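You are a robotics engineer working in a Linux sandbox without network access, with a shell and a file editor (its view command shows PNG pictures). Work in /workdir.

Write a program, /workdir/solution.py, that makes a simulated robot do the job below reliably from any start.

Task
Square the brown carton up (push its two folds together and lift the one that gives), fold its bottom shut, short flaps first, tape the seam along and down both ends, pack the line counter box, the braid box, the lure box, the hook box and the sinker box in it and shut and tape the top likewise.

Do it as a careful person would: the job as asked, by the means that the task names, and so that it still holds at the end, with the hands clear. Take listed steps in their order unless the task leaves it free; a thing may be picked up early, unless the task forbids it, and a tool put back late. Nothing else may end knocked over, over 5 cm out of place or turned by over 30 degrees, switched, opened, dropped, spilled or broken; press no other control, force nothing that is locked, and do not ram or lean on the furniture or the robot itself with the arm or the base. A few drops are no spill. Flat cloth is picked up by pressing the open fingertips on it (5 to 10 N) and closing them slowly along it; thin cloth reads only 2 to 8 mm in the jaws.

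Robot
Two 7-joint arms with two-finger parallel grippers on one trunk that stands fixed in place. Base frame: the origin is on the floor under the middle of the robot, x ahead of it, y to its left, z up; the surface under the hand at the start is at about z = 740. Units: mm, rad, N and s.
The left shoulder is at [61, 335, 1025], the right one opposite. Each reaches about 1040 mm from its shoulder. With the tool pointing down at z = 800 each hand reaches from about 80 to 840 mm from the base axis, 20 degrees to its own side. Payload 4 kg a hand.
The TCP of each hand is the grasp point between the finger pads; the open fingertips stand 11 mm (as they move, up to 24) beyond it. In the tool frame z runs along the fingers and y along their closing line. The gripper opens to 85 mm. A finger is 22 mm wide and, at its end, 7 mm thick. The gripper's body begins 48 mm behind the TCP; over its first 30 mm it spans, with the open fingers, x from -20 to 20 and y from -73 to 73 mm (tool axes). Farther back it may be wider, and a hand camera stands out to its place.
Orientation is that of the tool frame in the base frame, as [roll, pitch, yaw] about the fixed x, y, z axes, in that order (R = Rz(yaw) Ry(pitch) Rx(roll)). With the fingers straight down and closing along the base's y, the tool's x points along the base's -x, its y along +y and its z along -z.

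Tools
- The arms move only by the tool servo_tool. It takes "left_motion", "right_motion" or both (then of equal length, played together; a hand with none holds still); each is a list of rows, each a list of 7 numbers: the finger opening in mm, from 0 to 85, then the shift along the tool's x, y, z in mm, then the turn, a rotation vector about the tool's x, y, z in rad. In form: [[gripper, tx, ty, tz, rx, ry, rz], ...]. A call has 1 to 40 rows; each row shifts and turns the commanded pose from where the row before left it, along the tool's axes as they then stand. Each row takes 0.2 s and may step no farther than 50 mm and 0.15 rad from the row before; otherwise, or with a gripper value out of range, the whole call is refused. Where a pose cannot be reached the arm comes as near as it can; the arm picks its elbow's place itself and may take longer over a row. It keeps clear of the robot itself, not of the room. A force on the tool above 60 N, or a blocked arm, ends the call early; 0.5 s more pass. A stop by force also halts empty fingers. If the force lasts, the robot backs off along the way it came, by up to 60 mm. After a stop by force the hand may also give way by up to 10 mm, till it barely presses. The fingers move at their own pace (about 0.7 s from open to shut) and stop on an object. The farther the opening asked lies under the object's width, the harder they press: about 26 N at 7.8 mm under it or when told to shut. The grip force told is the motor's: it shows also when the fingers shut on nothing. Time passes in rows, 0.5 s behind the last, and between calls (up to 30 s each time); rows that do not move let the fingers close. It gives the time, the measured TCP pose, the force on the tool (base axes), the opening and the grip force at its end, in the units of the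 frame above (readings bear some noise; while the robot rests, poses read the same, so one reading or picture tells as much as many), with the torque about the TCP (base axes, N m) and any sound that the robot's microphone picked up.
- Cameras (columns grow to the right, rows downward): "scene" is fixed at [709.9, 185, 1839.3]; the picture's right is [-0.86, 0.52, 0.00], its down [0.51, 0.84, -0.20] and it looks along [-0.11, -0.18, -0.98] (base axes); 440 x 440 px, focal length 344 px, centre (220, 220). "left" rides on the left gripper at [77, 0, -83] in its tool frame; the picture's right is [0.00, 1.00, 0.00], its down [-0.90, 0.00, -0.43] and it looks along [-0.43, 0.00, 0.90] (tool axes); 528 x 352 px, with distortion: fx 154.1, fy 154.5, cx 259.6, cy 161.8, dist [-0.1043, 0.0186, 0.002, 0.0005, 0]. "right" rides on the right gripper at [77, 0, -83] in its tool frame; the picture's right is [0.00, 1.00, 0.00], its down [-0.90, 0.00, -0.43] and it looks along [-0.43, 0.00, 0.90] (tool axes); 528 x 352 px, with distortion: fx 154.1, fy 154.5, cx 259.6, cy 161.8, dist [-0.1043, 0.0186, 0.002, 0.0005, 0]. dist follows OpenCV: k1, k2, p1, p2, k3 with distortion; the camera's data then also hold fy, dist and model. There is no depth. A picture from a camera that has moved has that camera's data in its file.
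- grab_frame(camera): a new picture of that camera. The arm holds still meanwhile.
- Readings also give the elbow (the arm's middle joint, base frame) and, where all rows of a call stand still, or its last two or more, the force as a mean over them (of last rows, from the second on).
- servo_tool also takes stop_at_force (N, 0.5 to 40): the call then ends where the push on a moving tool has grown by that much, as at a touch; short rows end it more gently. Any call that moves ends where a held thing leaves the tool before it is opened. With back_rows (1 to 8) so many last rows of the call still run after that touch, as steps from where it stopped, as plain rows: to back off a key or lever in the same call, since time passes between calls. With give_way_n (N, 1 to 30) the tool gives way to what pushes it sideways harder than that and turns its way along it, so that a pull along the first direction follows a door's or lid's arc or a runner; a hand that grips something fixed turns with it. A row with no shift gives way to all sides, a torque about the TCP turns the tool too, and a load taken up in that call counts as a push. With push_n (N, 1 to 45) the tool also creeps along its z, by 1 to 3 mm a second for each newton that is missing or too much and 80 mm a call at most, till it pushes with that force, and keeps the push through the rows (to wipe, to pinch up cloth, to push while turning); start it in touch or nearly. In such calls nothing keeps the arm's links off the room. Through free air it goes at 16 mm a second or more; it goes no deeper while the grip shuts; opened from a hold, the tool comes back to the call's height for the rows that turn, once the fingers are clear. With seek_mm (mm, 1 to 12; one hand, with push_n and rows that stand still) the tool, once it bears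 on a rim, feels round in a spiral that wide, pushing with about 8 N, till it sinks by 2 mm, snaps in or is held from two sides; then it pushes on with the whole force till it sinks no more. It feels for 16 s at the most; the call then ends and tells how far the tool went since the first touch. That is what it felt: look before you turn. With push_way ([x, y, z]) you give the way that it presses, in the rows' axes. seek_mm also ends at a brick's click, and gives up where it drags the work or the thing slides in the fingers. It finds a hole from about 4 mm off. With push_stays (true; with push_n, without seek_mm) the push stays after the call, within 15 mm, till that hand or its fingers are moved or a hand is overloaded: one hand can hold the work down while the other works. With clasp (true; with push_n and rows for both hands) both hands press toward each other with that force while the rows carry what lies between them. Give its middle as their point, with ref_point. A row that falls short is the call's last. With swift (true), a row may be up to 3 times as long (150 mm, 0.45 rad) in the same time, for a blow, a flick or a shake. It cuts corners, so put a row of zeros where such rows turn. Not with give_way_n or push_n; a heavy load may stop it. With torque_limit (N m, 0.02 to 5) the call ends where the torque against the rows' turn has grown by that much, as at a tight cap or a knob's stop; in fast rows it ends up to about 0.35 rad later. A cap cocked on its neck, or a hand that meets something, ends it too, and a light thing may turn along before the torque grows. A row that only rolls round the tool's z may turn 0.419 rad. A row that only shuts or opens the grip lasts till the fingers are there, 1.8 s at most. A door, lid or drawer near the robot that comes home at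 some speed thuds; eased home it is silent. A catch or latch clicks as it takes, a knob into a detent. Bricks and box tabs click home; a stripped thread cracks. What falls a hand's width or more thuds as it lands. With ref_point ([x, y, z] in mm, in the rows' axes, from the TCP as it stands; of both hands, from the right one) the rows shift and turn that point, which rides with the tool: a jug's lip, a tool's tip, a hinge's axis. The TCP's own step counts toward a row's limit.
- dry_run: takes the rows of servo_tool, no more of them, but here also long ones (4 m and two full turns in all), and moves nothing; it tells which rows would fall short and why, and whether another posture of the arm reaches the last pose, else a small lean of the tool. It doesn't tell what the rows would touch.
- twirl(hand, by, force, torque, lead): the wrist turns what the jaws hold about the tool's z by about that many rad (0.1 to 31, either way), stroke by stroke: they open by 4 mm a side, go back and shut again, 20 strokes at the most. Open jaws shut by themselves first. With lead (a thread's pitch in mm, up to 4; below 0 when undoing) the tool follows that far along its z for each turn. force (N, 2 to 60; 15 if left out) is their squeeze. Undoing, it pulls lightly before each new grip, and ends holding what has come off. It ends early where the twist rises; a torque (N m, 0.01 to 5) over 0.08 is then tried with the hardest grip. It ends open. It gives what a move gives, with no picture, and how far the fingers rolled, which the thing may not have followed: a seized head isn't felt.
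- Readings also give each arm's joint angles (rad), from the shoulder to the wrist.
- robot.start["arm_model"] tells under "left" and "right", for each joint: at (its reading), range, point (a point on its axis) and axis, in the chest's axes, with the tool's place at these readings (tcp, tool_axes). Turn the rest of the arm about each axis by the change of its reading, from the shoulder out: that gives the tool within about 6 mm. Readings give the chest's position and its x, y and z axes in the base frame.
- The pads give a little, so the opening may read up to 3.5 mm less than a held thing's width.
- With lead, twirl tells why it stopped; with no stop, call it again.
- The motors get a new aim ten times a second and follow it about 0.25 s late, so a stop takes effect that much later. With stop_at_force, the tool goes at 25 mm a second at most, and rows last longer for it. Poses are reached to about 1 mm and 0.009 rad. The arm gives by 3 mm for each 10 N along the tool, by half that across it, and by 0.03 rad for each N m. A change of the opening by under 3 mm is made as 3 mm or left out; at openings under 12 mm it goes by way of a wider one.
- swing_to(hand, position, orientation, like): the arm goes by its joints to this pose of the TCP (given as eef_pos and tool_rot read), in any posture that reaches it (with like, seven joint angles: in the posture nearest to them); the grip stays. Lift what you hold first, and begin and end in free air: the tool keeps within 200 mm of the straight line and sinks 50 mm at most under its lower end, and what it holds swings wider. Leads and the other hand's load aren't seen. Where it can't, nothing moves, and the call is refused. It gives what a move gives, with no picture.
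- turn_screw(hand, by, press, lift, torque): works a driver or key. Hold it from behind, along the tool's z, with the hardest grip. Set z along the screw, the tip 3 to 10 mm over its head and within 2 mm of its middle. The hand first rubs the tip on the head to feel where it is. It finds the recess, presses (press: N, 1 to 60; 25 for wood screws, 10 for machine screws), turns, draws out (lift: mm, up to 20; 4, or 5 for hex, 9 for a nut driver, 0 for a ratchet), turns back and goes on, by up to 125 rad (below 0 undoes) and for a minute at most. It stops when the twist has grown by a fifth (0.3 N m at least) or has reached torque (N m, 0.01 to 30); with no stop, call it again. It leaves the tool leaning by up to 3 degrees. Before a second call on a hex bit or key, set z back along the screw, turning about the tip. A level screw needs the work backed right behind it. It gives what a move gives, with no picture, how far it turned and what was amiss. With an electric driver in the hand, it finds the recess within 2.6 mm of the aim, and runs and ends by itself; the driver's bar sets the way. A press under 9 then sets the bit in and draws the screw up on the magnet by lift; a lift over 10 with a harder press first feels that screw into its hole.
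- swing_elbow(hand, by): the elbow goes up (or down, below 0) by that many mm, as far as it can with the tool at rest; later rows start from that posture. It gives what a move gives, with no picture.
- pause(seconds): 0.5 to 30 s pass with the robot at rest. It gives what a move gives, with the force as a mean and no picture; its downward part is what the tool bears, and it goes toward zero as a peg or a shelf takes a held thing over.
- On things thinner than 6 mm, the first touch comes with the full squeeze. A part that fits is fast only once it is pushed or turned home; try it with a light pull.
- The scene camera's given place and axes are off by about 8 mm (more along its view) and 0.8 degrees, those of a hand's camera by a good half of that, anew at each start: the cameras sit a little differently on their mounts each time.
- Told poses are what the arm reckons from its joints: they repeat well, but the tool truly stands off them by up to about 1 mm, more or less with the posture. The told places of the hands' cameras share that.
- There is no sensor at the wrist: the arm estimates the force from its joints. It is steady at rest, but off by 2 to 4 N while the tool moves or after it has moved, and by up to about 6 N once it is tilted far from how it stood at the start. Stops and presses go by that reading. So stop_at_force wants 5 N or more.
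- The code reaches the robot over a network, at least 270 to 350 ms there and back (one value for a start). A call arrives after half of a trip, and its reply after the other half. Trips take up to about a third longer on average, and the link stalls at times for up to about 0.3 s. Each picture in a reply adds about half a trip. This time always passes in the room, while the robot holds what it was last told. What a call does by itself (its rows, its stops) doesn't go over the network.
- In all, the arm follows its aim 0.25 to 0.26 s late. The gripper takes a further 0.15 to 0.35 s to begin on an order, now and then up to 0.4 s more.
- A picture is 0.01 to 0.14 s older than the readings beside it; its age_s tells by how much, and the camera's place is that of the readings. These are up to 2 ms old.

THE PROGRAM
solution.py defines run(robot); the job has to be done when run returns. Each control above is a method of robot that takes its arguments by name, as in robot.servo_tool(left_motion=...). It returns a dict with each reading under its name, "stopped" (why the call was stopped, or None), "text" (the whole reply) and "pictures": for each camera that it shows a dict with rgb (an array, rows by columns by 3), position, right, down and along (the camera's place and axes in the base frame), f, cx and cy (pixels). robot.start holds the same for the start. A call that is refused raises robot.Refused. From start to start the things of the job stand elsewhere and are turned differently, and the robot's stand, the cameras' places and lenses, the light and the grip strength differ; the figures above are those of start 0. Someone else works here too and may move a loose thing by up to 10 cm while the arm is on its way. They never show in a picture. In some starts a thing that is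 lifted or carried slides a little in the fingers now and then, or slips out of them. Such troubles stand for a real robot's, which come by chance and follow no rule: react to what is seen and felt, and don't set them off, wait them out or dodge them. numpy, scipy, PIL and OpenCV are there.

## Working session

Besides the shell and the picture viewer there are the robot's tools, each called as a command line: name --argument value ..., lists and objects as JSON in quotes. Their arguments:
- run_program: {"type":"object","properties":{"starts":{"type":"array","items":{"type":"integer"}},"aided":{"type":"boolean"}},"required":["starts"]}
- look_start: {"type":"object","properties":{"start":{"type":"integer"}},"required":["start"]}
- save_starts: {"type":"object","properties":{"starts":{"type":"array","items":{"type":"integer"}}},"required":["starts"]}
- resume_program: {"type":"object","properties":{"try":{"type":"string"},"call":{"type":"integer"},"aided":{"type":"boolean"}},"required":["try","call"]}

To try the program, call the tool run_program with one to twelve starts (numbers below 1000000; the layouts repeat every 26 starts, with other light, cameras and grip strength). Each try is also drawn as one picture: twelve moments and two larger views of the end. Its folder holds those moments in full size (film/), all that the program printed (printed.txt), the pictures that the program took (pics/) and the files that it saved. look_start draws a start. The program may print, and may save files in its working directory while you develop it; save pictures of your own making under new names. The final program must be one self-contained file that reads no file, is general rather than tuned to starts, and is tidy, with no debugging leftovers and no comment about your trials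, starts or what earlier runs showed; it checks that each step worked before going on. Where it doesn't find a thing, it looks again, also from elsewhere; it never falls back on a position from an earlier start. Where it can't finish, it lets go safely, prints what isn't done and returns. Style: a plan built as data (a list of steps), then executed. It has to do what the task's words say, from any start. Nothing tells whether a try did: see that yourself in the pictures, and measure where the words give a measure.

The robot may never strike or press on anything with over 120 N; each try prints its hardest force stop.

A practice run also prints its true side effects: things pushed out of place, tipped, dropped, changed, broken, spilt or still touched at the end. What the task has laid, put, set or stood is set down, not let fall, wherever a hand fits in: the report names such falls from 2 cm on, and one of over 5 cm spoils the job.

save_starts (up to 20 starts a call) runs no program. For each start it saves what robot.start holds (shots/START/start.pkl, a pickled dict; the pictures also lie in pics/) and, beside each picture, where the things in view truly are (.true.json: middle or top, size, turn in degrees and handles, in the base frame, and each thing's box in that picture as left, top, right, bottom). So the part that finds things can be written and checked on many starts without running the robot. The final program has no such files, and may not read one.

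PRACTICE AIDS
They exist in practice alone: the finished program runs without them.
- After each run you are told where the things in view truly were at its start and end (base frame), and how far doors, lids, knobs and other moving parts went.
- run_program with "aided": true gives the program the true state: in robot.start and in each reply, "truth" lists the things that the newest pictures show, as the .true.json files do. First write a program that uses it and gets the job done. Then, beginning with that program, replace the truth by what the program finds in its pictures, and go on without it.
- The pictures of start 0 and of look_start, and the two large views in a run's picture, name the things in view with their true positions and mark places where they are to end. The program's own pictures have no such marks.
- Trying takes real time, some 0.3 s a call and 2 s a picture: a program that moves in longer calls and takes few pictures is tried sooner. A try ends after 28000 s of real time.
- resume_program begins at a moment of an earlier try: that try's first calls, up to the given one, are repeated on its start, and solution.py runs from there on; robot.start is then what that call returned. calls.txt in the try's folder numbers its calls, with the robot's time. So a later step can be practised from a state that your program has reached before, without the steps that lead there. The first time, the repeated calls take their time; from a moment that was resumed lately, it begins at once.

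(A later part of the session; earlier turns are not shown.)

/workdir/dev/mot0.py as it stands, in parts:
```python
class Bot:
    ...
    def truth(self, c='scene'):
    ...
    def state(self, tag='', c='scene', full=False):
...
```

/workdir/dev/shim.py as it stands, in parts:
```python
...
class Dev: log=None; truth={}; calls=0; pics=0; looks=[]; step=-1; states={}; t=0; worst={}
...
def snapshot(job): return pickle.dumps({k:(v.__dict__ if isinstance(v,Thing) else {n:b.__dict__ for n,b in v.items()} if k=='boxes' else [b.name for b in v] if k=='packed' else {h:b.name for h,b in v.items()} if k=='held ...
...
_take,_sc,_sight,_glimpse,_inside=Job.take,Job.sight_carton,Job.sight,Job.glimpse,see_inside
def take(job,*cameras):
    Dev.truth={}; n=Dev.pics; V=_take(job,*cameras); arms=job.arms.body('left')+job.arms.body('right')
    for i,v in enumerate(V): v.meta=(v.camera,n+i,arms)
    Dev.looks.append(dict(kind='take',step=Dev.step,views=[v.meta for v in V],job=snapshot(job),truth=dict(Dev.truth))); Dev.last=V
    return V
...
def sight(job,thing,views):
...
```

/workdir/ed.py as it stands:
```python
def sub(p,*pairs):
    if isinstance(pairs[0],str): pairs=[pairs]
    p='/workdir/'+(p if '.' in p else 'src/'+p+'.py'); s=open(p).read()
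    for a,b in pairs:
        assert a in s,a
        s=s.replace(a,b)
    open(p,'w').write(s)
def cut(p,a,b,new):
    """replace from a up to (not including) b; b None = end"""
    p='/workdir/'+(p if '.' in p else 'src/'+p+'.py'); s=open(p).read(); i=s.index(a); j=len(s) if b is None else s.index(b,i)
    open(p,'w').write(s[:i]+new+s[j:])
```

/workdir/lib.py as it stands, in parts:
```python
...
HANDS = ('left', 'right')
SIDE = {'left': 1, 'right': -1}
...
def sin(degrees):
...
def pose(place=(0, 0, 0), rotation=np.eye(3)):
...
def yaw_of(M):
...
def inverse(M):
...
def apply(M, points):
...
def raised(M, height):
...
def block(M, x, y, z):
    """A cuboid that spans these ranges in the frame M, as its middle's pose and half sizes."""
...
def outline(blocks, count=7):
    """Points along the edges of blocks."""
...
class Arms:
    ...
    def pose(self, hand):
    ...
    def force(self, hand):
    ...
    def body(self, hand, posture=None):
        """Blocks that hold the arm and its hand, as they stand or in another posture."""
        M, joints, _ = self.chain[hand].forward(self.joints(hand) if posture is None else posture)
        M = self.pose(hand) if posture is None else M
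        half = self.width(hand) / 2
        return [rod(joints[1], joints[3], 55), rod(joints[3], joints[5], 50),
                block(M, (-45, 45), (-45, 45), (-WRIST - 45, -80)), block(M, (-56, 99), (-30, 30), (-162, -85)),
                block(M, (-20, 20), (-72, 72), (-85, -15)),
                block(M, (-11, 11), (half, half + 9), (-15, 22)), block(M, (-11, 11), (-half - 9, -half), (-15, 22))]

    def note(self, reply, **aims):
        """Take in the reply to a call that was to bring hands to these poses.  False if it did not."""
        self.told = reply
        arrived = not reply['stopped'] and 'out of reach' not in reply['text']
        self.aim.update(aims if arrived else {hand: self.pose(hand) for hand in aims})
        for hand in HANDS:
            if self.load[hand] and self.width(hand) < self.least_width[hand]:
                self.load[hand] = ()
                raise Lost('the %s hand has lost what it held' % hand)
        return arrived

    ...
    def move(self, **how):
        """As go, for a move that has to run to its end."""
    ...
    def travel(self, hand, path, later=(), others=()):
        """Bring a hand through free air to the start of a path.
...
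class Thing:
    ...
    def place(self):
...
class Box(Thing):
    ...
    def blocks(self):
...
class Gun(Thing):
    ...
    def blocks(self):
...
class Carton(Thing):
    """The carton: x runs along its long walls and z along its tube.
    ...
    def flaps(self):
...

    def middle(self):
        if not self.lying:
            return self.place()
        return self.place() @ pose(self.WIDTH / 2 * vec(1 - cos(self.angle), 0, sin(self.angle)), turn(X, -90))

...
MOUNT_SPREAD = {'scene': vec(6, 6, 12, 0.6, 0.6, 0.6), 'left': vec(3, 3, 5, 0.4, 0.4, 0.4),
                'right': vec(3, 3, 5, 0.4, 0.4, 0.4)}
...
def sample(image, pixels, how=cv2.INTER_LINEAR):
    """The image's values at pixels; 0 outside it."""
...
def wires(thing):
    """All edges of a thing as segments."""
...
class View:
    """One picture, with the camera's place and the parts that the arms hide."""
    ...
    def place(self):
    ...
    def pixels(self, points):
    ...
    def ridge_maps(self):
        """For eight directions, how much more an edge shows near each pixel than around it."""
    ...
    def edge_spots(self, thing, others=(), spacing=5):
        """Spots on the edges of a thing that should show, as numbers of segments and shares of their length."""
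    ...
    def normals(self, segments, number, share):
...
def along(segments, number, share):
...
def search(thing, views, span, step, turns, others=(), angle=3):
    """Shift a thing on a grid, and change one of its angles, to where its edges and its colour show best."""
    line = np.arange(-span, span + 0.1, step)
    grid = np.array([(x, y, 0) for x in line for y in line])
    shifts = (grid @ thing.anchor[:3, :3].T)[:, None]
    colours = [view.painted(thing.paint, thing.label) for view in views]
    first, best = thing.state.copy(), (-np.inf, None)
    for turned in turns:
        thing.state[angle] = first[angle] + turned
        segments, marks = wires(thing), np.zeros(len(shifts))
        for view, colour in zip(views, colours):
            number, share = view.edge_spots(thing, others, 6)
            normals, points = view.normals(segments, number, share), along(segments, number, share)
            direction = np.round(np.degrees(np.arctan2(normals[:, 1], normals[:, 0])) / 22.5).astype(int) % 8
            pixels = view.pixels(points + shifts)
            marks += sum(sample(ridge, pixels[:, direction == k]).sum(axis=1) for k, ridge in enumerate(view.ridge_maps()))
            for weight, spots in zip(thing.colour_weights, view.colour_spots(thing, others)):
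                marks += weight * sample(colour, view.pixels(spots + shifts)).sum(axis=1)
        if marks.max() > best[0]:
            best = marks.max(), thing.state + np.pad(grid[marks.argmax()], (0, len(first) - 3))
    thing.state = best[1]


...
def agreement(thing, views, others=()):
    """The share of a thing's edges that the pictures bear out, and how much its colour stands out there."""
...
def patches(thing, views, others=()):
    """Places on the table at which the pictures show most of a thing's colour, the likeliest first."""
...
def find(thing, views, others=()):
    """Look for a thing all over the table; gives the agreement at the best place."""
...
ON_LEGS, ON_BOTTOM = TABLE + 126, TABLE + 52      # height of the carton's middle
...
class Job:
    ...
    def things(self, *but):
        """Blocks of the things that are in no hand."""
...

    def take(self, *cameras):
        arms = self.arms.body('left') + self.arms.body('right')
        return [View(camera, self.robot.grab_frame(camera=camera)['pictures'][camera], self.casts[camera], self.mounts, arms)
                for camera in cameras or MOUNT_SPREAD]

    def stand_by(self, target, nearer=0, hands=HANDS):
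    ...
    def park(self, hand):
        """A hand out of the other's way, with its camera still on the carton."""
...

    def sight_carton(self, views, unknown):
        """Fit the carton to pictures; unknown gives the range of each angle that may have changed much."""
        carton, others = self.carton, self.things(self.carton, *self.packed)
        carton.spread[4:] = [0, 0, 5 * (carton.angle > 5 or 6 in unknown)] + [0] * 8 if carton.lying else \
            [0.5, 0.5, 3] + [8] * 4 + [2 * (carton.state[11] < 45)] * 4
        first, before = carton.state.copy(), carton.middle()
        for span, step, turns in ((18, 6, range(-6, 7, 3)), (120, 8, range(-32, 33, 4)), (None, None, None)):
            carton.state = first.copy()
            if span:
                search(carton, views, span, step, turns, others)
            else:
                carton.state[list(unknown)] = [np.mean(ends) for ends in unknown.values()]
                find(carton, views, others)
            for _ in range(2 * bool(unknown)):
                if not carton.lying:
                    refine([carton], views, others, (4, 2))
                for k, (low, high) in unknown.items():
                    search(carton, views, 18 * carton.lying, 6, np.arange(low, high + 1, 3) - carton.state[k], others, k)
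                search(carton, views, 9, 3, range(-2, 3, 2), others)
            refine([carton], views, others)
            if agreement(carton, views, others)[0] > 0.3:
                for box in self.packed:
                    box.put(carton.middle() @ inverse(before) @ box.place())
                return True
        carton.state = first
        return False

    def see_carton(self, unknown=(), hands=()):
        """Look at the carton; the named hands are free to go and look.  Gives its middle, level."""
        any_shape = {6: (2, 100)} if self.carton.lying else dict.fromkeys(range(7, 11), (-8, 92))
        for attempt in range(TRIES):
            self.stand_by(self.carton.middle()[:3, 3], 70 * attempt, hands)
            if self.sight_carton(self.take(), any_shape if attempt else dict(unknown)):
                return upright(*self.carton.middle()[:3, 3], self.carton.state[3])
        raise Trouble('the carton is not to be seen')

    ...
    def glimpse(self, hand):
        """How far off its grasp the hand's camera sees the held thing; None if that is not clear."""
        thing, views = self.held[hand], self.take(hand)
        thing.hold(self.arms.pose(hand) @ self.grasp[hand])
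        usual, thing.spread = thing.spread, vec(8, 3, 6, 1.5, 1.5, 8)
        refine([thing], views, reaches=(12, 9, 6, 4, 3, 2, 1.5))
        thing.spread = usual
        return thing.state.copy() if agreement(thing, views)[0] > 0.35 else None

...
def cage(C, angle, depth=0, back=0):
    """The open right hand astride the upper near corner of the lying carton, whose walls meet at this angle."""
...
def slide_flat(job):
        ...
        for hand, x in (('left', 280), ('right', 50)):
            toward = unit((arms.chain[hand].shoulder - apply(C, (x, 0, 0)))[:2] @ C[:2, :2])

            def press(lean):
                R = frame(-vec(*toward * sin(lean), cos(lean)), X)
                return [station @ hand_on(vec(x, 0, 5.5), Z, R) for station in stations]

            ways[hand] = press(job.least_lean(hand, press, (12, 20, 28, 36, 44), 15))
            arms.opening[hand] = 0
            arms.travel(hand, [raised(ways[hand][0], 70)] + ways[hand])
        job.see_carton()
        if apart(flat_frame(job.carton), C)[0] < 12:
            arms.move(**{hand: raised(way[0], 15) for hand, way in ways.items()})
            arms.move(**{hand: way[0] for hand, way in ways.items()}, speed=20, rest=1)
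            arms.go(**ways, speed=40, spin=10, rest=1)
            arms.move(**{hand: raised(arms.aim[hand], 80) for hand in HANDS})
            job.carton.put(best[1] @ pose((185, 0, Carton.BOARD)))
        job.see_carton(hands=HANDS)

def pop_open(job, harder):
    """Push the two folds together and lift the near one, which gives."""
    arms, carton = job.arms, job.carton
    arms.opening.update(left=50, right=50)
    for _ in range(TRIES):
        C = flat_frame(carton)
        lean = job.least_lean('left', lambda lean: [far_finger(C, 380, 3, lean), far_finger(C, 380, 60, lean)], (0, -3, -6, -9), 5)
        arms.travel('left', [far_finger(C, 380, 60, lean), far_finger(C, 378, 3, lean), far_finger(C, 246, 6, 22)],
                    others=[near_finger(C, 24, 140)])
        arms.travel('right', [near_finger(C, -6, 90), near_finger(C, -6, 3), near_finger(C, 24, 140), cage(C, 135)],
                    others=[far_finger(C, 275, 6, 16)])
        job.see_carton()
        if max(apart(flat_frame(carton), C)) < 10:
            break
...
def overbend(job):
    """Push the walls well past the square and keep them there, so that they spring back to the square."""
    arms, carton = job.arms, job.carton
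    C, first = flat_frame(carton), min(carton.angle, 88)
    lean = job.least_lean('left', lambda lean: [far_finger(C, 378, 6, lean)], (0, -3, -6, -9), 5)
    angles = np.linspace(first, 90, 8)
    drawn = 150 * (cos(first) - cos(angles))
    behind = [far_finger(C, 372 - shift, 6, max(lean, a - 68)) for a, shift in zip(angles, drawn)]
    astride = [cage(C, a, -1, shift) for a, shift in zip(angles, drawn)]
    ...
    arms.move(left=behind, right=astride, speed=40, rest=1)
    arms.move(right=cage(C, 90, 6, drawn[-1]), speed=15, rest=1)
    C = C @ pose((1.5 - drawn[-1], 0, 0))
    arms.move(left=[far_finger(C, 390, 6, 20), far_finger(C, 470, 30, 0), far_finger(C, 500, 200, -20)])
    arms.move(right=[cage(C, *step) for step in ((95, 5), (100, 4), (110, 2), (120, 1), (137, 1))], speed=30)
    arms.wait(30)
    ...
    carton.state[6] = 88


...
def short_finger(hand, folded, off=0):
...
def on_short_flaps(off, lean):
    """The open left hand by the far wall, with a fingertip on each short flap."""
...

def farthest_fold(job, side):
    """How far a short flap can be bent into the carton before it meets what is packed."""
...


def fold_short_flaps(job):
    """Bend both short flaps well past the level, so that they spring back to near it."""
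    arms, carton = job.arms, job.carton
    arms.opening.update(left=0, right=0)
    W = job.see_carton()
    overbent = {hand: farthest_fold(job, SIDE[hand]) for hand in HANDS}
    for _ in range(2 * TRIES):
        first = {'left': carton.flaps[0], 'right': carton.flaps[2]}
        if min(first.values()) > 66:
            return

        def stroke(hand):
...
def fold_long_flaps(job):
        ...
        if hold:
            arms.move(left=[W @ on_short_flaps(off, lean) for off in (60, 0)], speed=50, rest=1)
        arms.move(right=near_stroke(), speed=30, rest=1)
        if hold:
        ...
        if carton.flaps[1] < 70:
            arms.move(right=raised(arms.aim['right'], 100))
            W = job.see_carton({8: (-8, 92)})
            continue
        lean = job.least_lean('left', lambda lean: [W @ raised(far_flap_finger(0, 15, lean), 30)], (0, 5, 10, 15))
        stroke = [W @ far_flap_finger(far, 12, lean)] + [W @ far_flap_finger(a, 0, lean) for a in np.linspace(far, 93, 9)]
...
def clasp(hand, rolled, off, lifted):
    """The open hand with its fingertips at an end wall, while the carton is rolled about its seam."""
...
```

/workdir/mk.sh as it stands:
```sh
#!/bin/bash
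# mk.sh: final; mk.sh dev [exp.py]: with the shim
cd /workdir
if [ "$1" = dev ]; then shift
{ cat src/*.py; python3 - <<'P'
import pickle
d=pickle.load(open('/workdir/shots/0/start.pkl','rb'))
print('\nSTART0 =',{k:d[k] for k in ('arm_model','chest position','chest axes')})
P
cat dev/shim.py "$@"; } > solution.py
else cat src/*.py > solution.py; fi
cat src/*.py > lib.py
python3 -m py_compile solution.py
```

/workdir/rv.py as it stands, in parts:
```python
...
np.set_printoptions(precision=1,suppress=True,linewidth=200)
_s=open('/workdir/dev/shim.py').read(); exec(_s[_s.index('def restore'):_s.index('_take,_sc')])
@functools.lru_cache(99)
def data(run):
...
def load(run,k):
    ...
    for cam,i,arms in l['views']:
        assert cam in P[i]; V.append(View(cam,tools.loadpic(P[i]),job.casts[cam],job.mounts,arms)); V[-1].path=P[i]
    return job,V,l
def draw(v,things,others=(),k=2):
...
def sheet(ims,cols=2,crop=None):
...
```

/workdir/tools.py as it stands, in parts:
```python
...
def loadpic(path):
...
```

```bash
cd /workdir && python - <<'E'
from ed import *
sub('20_arms','''                block(M, (-20, 20), (-72, 72), (-85, -15)),
                block(M, (-11, 11), (half, half + 9), (-15, 22)), block(M, (-11, 11), (-half - 9, -half), (-15, 22))]
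''','''                block(M, (-20, 20), (-72, 72), (-85, -46))] + [
                part for side in (1, -1) for part in (block(M, (-20, 20), (side * (half - 12), side * 72), (-46, -15)),
                                                      block(M, (-11, 11), (side * half, side * (half + 9)), (-15, 22)))]
''')
sub('40_sight','''            marks += sum(sample(ridge, pixels[:, direction == k]).sum(axis=1) for k, ridge in enumerate(view.ridge_maps()))
''','''            marks += sum((sample(ridge, pixels[:, direction == k]) - 0.07).sum(axis=1) for k, ridge in enumerate(view.ridge_maps()))
''')
sub('rv.py','''        assert cam in P[i];''','''        if len(arms)==14:
            old,arms=arms,[]
            for b in (old[:7],old[7:]):
                M=b[4][0]@pose((0,0,50)); half=apply(inverse(M),b[5][0][:3,3])[1]-4.5
                arms+=b[:4]+b[5:]+[block(M,(-20,20),(-72,72),(-85,-46))]+[block(M,(-20,20),(s*(half-12),s*72),(-46,-15)) for s in (1,-1)]
        assert cam in P[i];''')
E
./mk.sh dev; OMP_NUM_THREADS=1 python t_car.py 050 051
cat > t_fl.py <<'E'
from rv import *
job,V,l=load('051_start117',13); c=job.carton; others=job.things(c); first=c.state.copy()
print(l['true'][:7])
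for a in (30,40,50,64):
    c.state=first.copy(); c.state[6]=a; c.spread[6]=5; print(a,patches(c,V,others),find(c,V,others),c.state[:7])
E
python t_fl.py
```

```text
154 median [0.9 0.2 1.1 2.6] p90 [2.  0.4 2.2 4. ]
050_start3 7 3 True [6.  1.4 1.2] [1.2 0.  0.  0.  0. ]
051_start108 84 15 True [ 2.5  0.2 60.8] [ -0.3   7.7 -60.8  -2.   -1.1]
051_start117 13 3 False [186.2   0.3  50.7] [50.7  0.   0.   0.   0. ]
051_start117 14 3 False [186.1   0.3  50.7] [50.7  0.   0.   0.   0. ]
051_start117 15 3 False [186.2   0.3  50.7] [50.7  0.   0.   0.   0. ]
[667.3  79.9 744.   56.    0.    0.   37.3]
30 [[696. 104.]] (np.float64(0.6040645354653733), np.float64(0.7450101802738471)) [667.7  81.1 744.   55.9   0.    0.   37.3]
40 [[696. 104.]] (np.float64(0.6041348113175357), np.float64(0.7459332897829033)) [667.6  81.1 744.   55.9   0.    0.   37.3]
50 [[696. 104.]] (np.float64(0.4768756935189338), np.float64(0.7546432916272153)) [665.7  77.9 744.   55.9   0.    0.   39.7]
64 [[696. 104.]] (np.float64(0.23144224810969483), np.float64(0.4722941694113484)) [636.1 118.1 744.  -34.    0.    0.   64.3]
```

```bash
cd /workdir && python - <<'E'
from ed import *
sub('50_job','''        for span, step, turns in ((18, 6, range(-6, 7, 3)), (120, 8, range(-32, 33, 4)), (None, None, None)):
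            carton.state = first.copy()
            if span:
                search(carton, views, span, step, turns, others)
            else:
                carton.state[list(unknown)] = [np.mean(ends) for ends in unknown.values()]
                find(carton, views, others)
''','''        grids = [(18, 6, range(-6, 7, 3)), (120, 8, range(-32, 33, 4))]
        for attempt in range(5 if unknown else 3):
            carton.state = first.copy()
            if attempt < 2:
                search(carton, views, *grids[attempt], others)
            else:
                carton.state[list(unknown)] = [np.linspace(*ends, 7)[2 * attempt - 3] for ends in unknown.values()]
                find(carton, views, others)
''')
E
./mk.sh dev; cat > t_fl.py <<'E'
from rv import *
for k in (13,14):
    job,V,l=load('051_start117',k); print(job.sight_carton(V,l['unknown']),job.carton.state[:7]-l['true'][:7])
job,V,l=load('051_start108',84); c=job.carton; print(c.state[6:11]); job.sight_carton(V,l['unknown']); ims=[]
for a in (-8,-4,20,46,49,52,55,58,70,90):
    c.state[8]=a; seg=wires(c); out=[]
    for v in V:
        n,s=v.edge_spots(c,(),6); nr=v.normals(seg,n,s); d=np.round(np.degrees(np.arctan2(nr[:,1],nr[:,0]))/22.5).astype(int)%8; px=v.pixels(along(seg,n,s))
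        out.append((len(n),sum((sample(r,px[d==k])-.07).sum() for k,r in enumerate(v.ridge_maps()))))
    print(a,np.array(out).ravel(),sum(o[1] for o in out))
c.state[8]=53; sheet([draw(v,[c],(),2) for v in V[1:]],2)
E
python t_fl.py
```

```text
True [ 0.4  1.2  0.  -0.1  0.   0.   0. ]
True [0.3 1.  0.  0.  0.  0.  0.2]
[92.6 91.4 -4.4 88.5  1.3]
-8 [ 42.    3.2 144.   20.2  87.    8.2] 31.633698
-4 [ 33.    1.6 144.   20.3  87.    8.2] 30.015572
20 [ 23.    0.8 142.   20.6  87.    8.2] 29.618038
46 [ 19.    1.4 146.   19.9  95.    7. ] 28.324724
49 [ 19.    1.5 154.   20.4  94.    8.4] 30.292858
52 [ 19.    1.5 148.   18.6  94.    9.4] 29.600475
55 [ 19.    1.6 146.   17.1  93.    9.7] 28.358213
58 [ 19.    1.5 146.   18.2  95.    8.9] 28.64997
70 [ 20.    1.4 144.   16.8  96.    7.3] 25.439491
90 [ 12.    0.3 135.   15.1 102.    7. ] 22.38776
```

View /workdir/v.png

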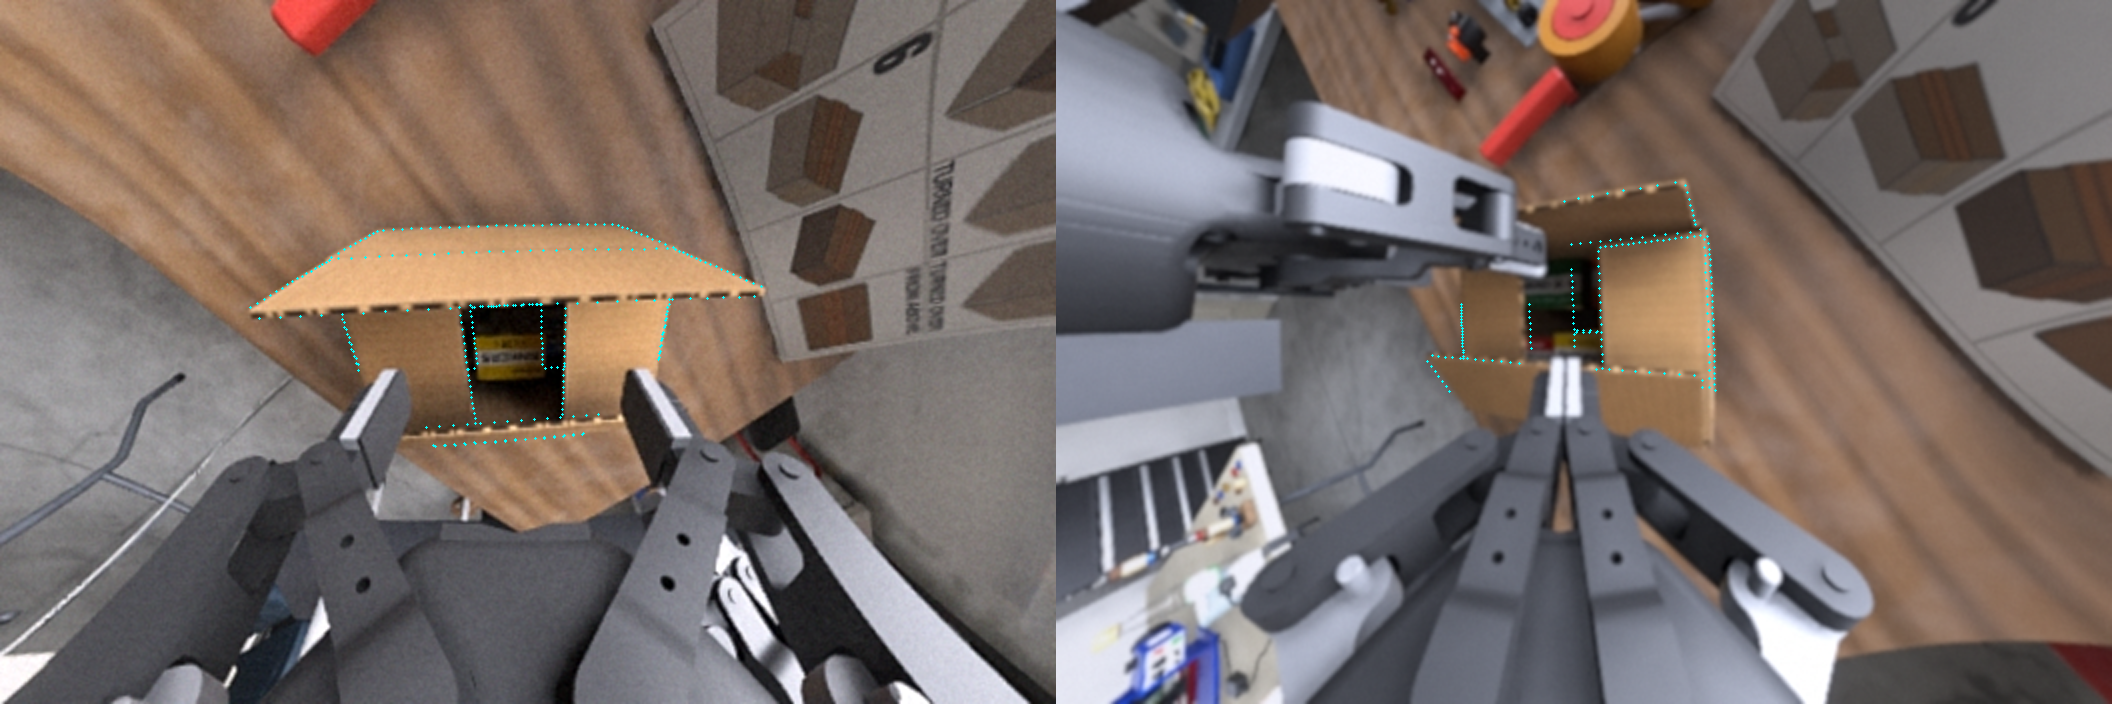

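```bash
cd /workdir && python - <<'E'
from ed import *
# --- job
sub('50_job','''    def take(self, *cameras):
        arms = self.arms.body('left') + self.arms.body('right')
        return [View(camera, self.robot.grab_frame(camera=camera)['pictures'][camera], self.casts[camera], self.mounts, arms)
                for camera in cameras or MOUNT_SPREAD]
''','''    def contents(self, *but):
        return [part for box in self.packed if box not in but for part in box.blocks()]

    def take(self, *cameras, gain=1):
        """New views; a gain brightens them, for things in the shade."""
        arms = self.arms.body('left') + self.arms.body('right')
        pictures = {camera: self.robot.grab_frame(camera=camera)['pictures'][camera] for camera in cameras or MOUNT_SPREAD}
        return [View(camera, dict(picture, rgb=picture['rgb'] * float(gain)), self.casts[camera], self.mounts, arms)
                for camera, picture in pictures.items()]
''')
sub('50_job','''    def sight_carton(self''','''    def bring_both(self, paths):
        """Bring both hands to the starts of their paths.  If the left arm bars the way, the right one goes first."""
        try:
            self.arms.travel('left', paths['left'], others=paths['right'])
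            self.arms.travel('right', paths['right'])
        except NoWay:
            self.park('left')
            self.arms.travel('right', paths['right'], others=paths['left'])
            self.arms.travel('left', paths['left'])

    def sight_carton(self''')
sub('50_job','''        any_shape = {6: (2, 100)} if self.carton.lying else dict.fromkeys(range(7, 11), (-8, 92))
        for attempt''','''        for attempt''')
sub('50_job','any_shape if attempt else','self.carton.any_shape() if attempt else')
sub('30_things','''    def middle(self):
        if not''','''    def any_shape(self):
        """The ranges of the angles that may change."""
        return {6: (2, 100)} if self.lying else dict.fromkeys(range(7, 11), (-8, 92))

    def middle(self):
        if not''')
sub('50_job',"return thing.state.copy() if agreement(thing, views)[0] > 0.35 else None","return thing.state.copy() if agreement(thing, views)[0] > 0.55 else None")
# --- square
sub('60_square','''            arms.opening[hand] = 0
            arms.travel(hand, [raised(ways[hand][0], 70)] + ways[hand])
''','''        arms.opening.update(left=0, right=0)
        job.bring_both({hand: [raised(way[0], 70)] + way for hand, way in ways.items()})
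''')
sub('60_square','''    arms.move(right=cage(C, 90, 6, drawn[-1]), speed=15, rest=1)
''','''    unloaded = arms.force('right')[2]
    for depth in (8, 11, 14):      # pressed to the table, the carton stays put without the left hand
        arms.move(right=cage(C, 90, depth, drawn[-1]), speed=15, rest=1)
        if arms.force('right')[2] > unloaded + 7:
            break
''')
sub('60_square',"((95, 5), (100, 4), (110, 2), (120, 1), (137, 1))","((95, depth - 1), (100, depth - 2), (110, depth / 2), (120, 2), (137, 1))")
# --- shut
cut('70_shut','def farthest_fold','def fold_short_flaps','''def farthest_fold(job, side, blocks):
    """How far a short flap can be bent into the carton before it meets these blocks."""
    x, _, z = apply(inverse(job.carton.middle()), outline(blocks, 25)).T
    inward, down = 112 - side * x, 43 - z
    return np.min(90 + np.degrees(np.arctan2(down, inward)), where=np.hypot(inward, down) < Carton.FLAP + 3, initial=135)


''')
sub('70_shut','farthest_fold(job, SIDE[hand]) for','farthest_fold(job, SIDE[hand], job.contents()) for')
sub('70_shut','''        if min(first.values()) > 66:
''','''        if sin(carton.flaps[::2]).mean() > 0.9:
''')
sub('70_shut','''        for hand in HANDS:
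            arms.travel(hand, [W @ short_finger(hand, first[hand], 25)] + stroke(hand))
''','''        job.bring_both({hand: [W @ short_finger(hand, first[hand], 25)] + stroke(hand) for hand in HANDS})
''')
sub('70_shut','''            arms.move(left=[W @ on_short_flaps(off, lean) for off in (60, 0)], speed=50, rest=1)
''','''            gap = pose(Carton.FLAP * (sin(carton.flaps[2]) - sin(carton.flaps[0])) / 2 * X)
            arms.move(left=[W @ gap @ on_short_flaps(off, lean) for off in (70, 45)] + [W @ on_short_flaps(0, lean)],
                      speed=50, rest=1)
''')
sub('70_shut','''            arms.move(right=raised(arms.aim['right'], 100))
            W = job.see_carton({8: (-8, 92)})
''','''            arms.move(right=raised(arms.aim['right'], 100))
            carton.flaps[1] = 30
            W = job.see_carton({8: (-8, 92)}, HANDS)
''')
sub('70_shut','''    arms, carton = job.arms, job.carton
    packing = [''','''    arms, carton = job.arms, job.carton
    if carton.state[2] < ON_LEGS - 30:
        return
    packing = [''')
sub('70_shut','''        for hand in HANDS:
            arms.travel(hand, [W @ clasp(hand, 0, 50, 20), W @ clasp(hand, 0, 0, 0)] + ways[hand])
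''','''        job.bring_both({hand: [W @ clasp(hand, 0, 50, 20), W @ clasp(hand, 0, 0, 0)] + ways[hand] for hand in HANDS})
''')
sub('dev/shim.py','''def take(job,*cameras):
    Dev.truth={}; n=Dev.pics; V=_take(job,*cameras);''','''def take(job,*cameras,**kw):
    Dev.truth={}; n=Dev.pics; V=_take(job,*cameras,**kw);''')
sub('dev/shim.py',"job=snapshot(job),truth=dict(Dev.truth)))","job=snapshot(job),truth=dict(Dev.truth),gain=kw.get('gain',1)))")
sub('rv.py',"V.append(View(cam,tools.loadpic(P[i]),","pic=tools.loadpic(P[i]); V.append(View(cam,dict(pic,rgb=pic['rgb']*float(l.get('gain',1))),")
E
./mk.sh dev; cat > t_box.py <<'E'
# replays all box looks
from rv import *
import os,time
from multiprocessing import Pool
def one(a):
    run,k=a; job,V,l=load(run,k); b=job.boxes[l['name']]; t=l['truth'][b.name]; ok=job.sight(b,V); M=b.place()
    return run,k,b.name,ok,np.r_[((M[:3,3]-t['centre'])@M[:3,:3])[:2],(yaw_of(M)-t['yaw']+90)%180-90],np.array(agreement(b,V,job.things(b,*job.packed)))*100,len(V)
jobs=[(r,k) for r in sorted(os.listdir('runs')) if r[:3] in sys.argv[1:] and os.path.exists('runs/'+r+'/dev.pkl') for k,l in enumerate(data(r)[0]['looks']) if l['kind']=='thing' and 'box' in l['name'] and l['name'] in l['truth']]
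with Pool(2) as p: R=p.map(one,jobs)
A=np.abs([r[4] for r in R]); print(len(R),'median',np.median(A,0),'p90',np.percentile(A,90,0))
for r in R:
    if not r[3] or np.abs(r[4]).max()>3: print(*r)
E
OMP_NUM_THREADS=1 python t_box.py 050 051
```

```text
113 median [0.9 0.7 0.4] p90 [1.7 1.6 1. ]
050_start24 67 hook box True [ 0.1 -1.5  3.4] [60.1 18.4] 3
050_start24 75 sinker box True [-1.6  1.1 -3.8] [57.  29.4] 3
051_start142 63 lure box True [-5.6 -0.3 -0.5] [58.  77.6] 2
```

```bash
cd /workdir && python - <<'E'
from rv import *
D,P=data('050_start3')
for k in (0,1,2,3,4,88,92,93,94,95):
    l=D['looks'][k]; t=l['truth'].get('tape gun'); print(k,l['kind'],t)
job,V,l=load('050_start3',92); print(job.gun_home[:3,3],yaw_of(job.gun_home),job.gun_rest[:3,3],job.carton.state[:4])
E
ls runs/050_start3; python lk.py 050_start3 93:slr 94:slr 95:slr
```

```text
0 take None
1 take None
2 take None
3 take None
4 take None
88 held None
92 thing None
93 thing None
94 thing None
95 thing None
[1003.5  133.   769. ] -49.27593381275719 [1002.5  132.3  769. ] [521.3  91.4 792.   91.4]
calls.txt
dev.pkl
film
film.png
log.txt
pics
printed.txt
solution.py
```

View /workdir/v.png

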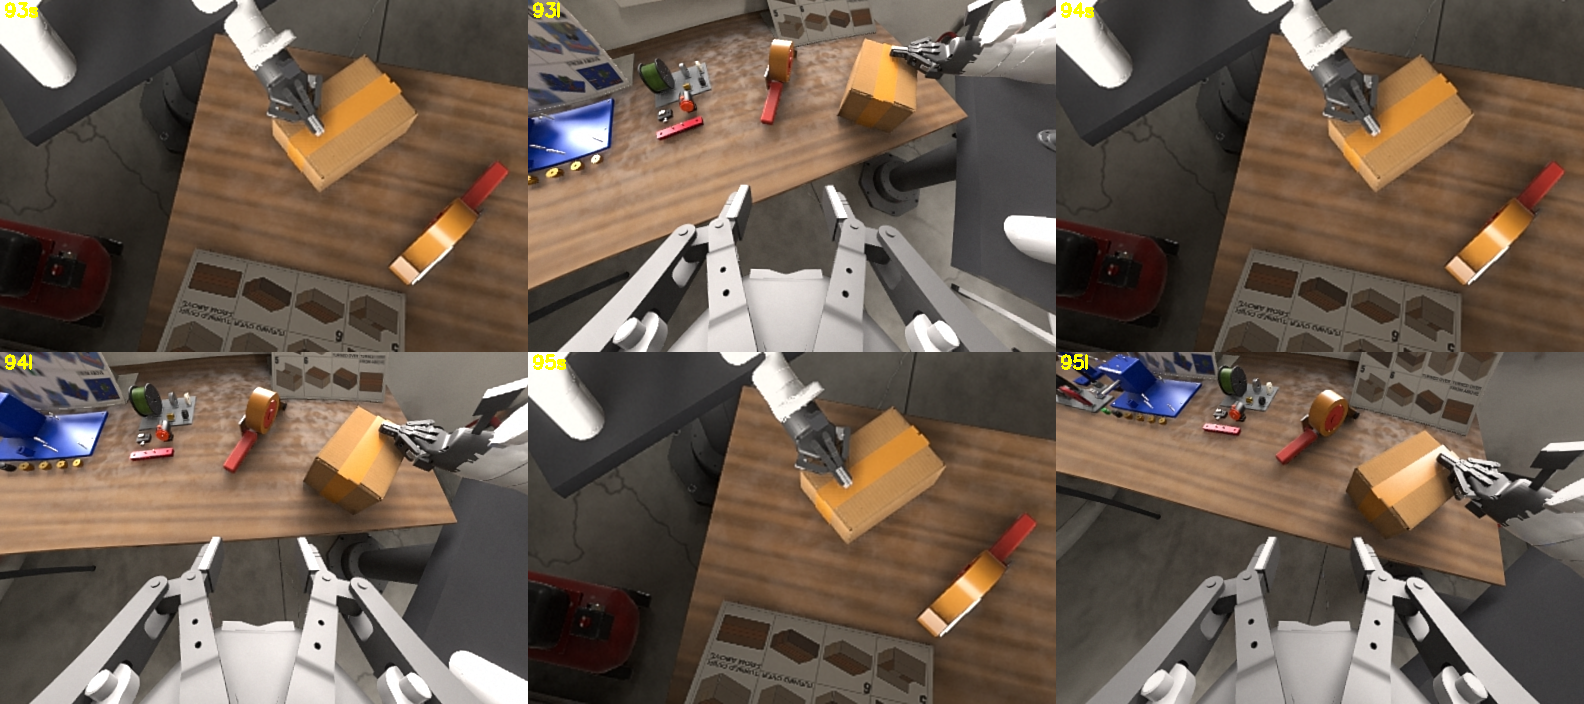

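```bash
cd /workdir && python - <<'E'
from rv import *
D,P=data('050_start3')
print({k for l in D['looks'] for k in l['truth']})
print([t for t in tools.truth(3) if 'gun' in t['name']] if isinstance(tools.truth(3),list) else {k:v for k,v in tools.truth(3).items() if 'gun' in k})
E
```

```text
{'left wall', 'brown carton', 'brake hub', 'hook box', 'felt washer', 'brass spacer', 'sinker box', 'right top flap', 'back wall', 'braid box', 'front top flap', 'lure box', 'clip-on line counter', 'axle collar', 'counter shoe', 'carton leaflet', 'inside', 'red tape gun', 'left top flap', 'back top flap', 'back bottom flap', 'line counter box', 'front bottom flap', 'left bottom flap', 'right bottom flap', 'counter rail', 'right wall', 'braid spool'}
{}
```

```bash
cd /workdir && python - <<'E'
from rv import *
D,P=data('050_start3')
for k in (1,3,88,92,93):
    l=D['looks'][k]; t=l['truth'].get('red tape gun'); print(k,l['kind'],t)
job,V,l=load('050_start3',21); print(job.gun.state)
ims=[]
for k in (21,22,24):
    job,V,l=load('050_start3',k); ims.append(cv2.resize(cv2.imread(V[-1].path),None,fx=1.5,fy=1.5,interpolation=cv2.INTER_CUBIC))
job,V,l=load('050_start3',95); ims.append(cv2.resize(cv2.imread(V[-1].path)[10:140,180:375],None,fx=4,fy=4,interpolation=cv2.INTER_CUBIC))
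sheet(ims,2)
E
```

```text
1 take None
3 take None
88 held {'name': 'red tape gun', 'centre': [967.0, 151.0, 769.0], 'size': [307.0, 125.0, 58.0], 'yaw': -52.0, 'tilt': 0, 'foot_top_z': [740.0, 798.0], 'handles': [[896.0, 214.0, 769.0]]}
92 thing {'name': 'red tape gun', 'centre': [795.0, 172.0, 786.0], 'size': [307.0, 125.0, 58.0], 'yaw': -78.0, 'tilt': 90, 'foot_top_z': [706.0, 865.0], 'handles': [[776.0, 261.0, 758.0]]}
93 thing {'name': 'red tape gun', 'centre': [795.0, 172.0, 786.0], 'size': [307.0, 125.0, 58.0], 'yaw': -78.0, 'tilt': 90, 'foot_top_z': [706.0, 865.0], 'handles': [[776.0, 261.0, 758.0]]}
[1003.5  133.   769.   310.7    0.     0. ]
```

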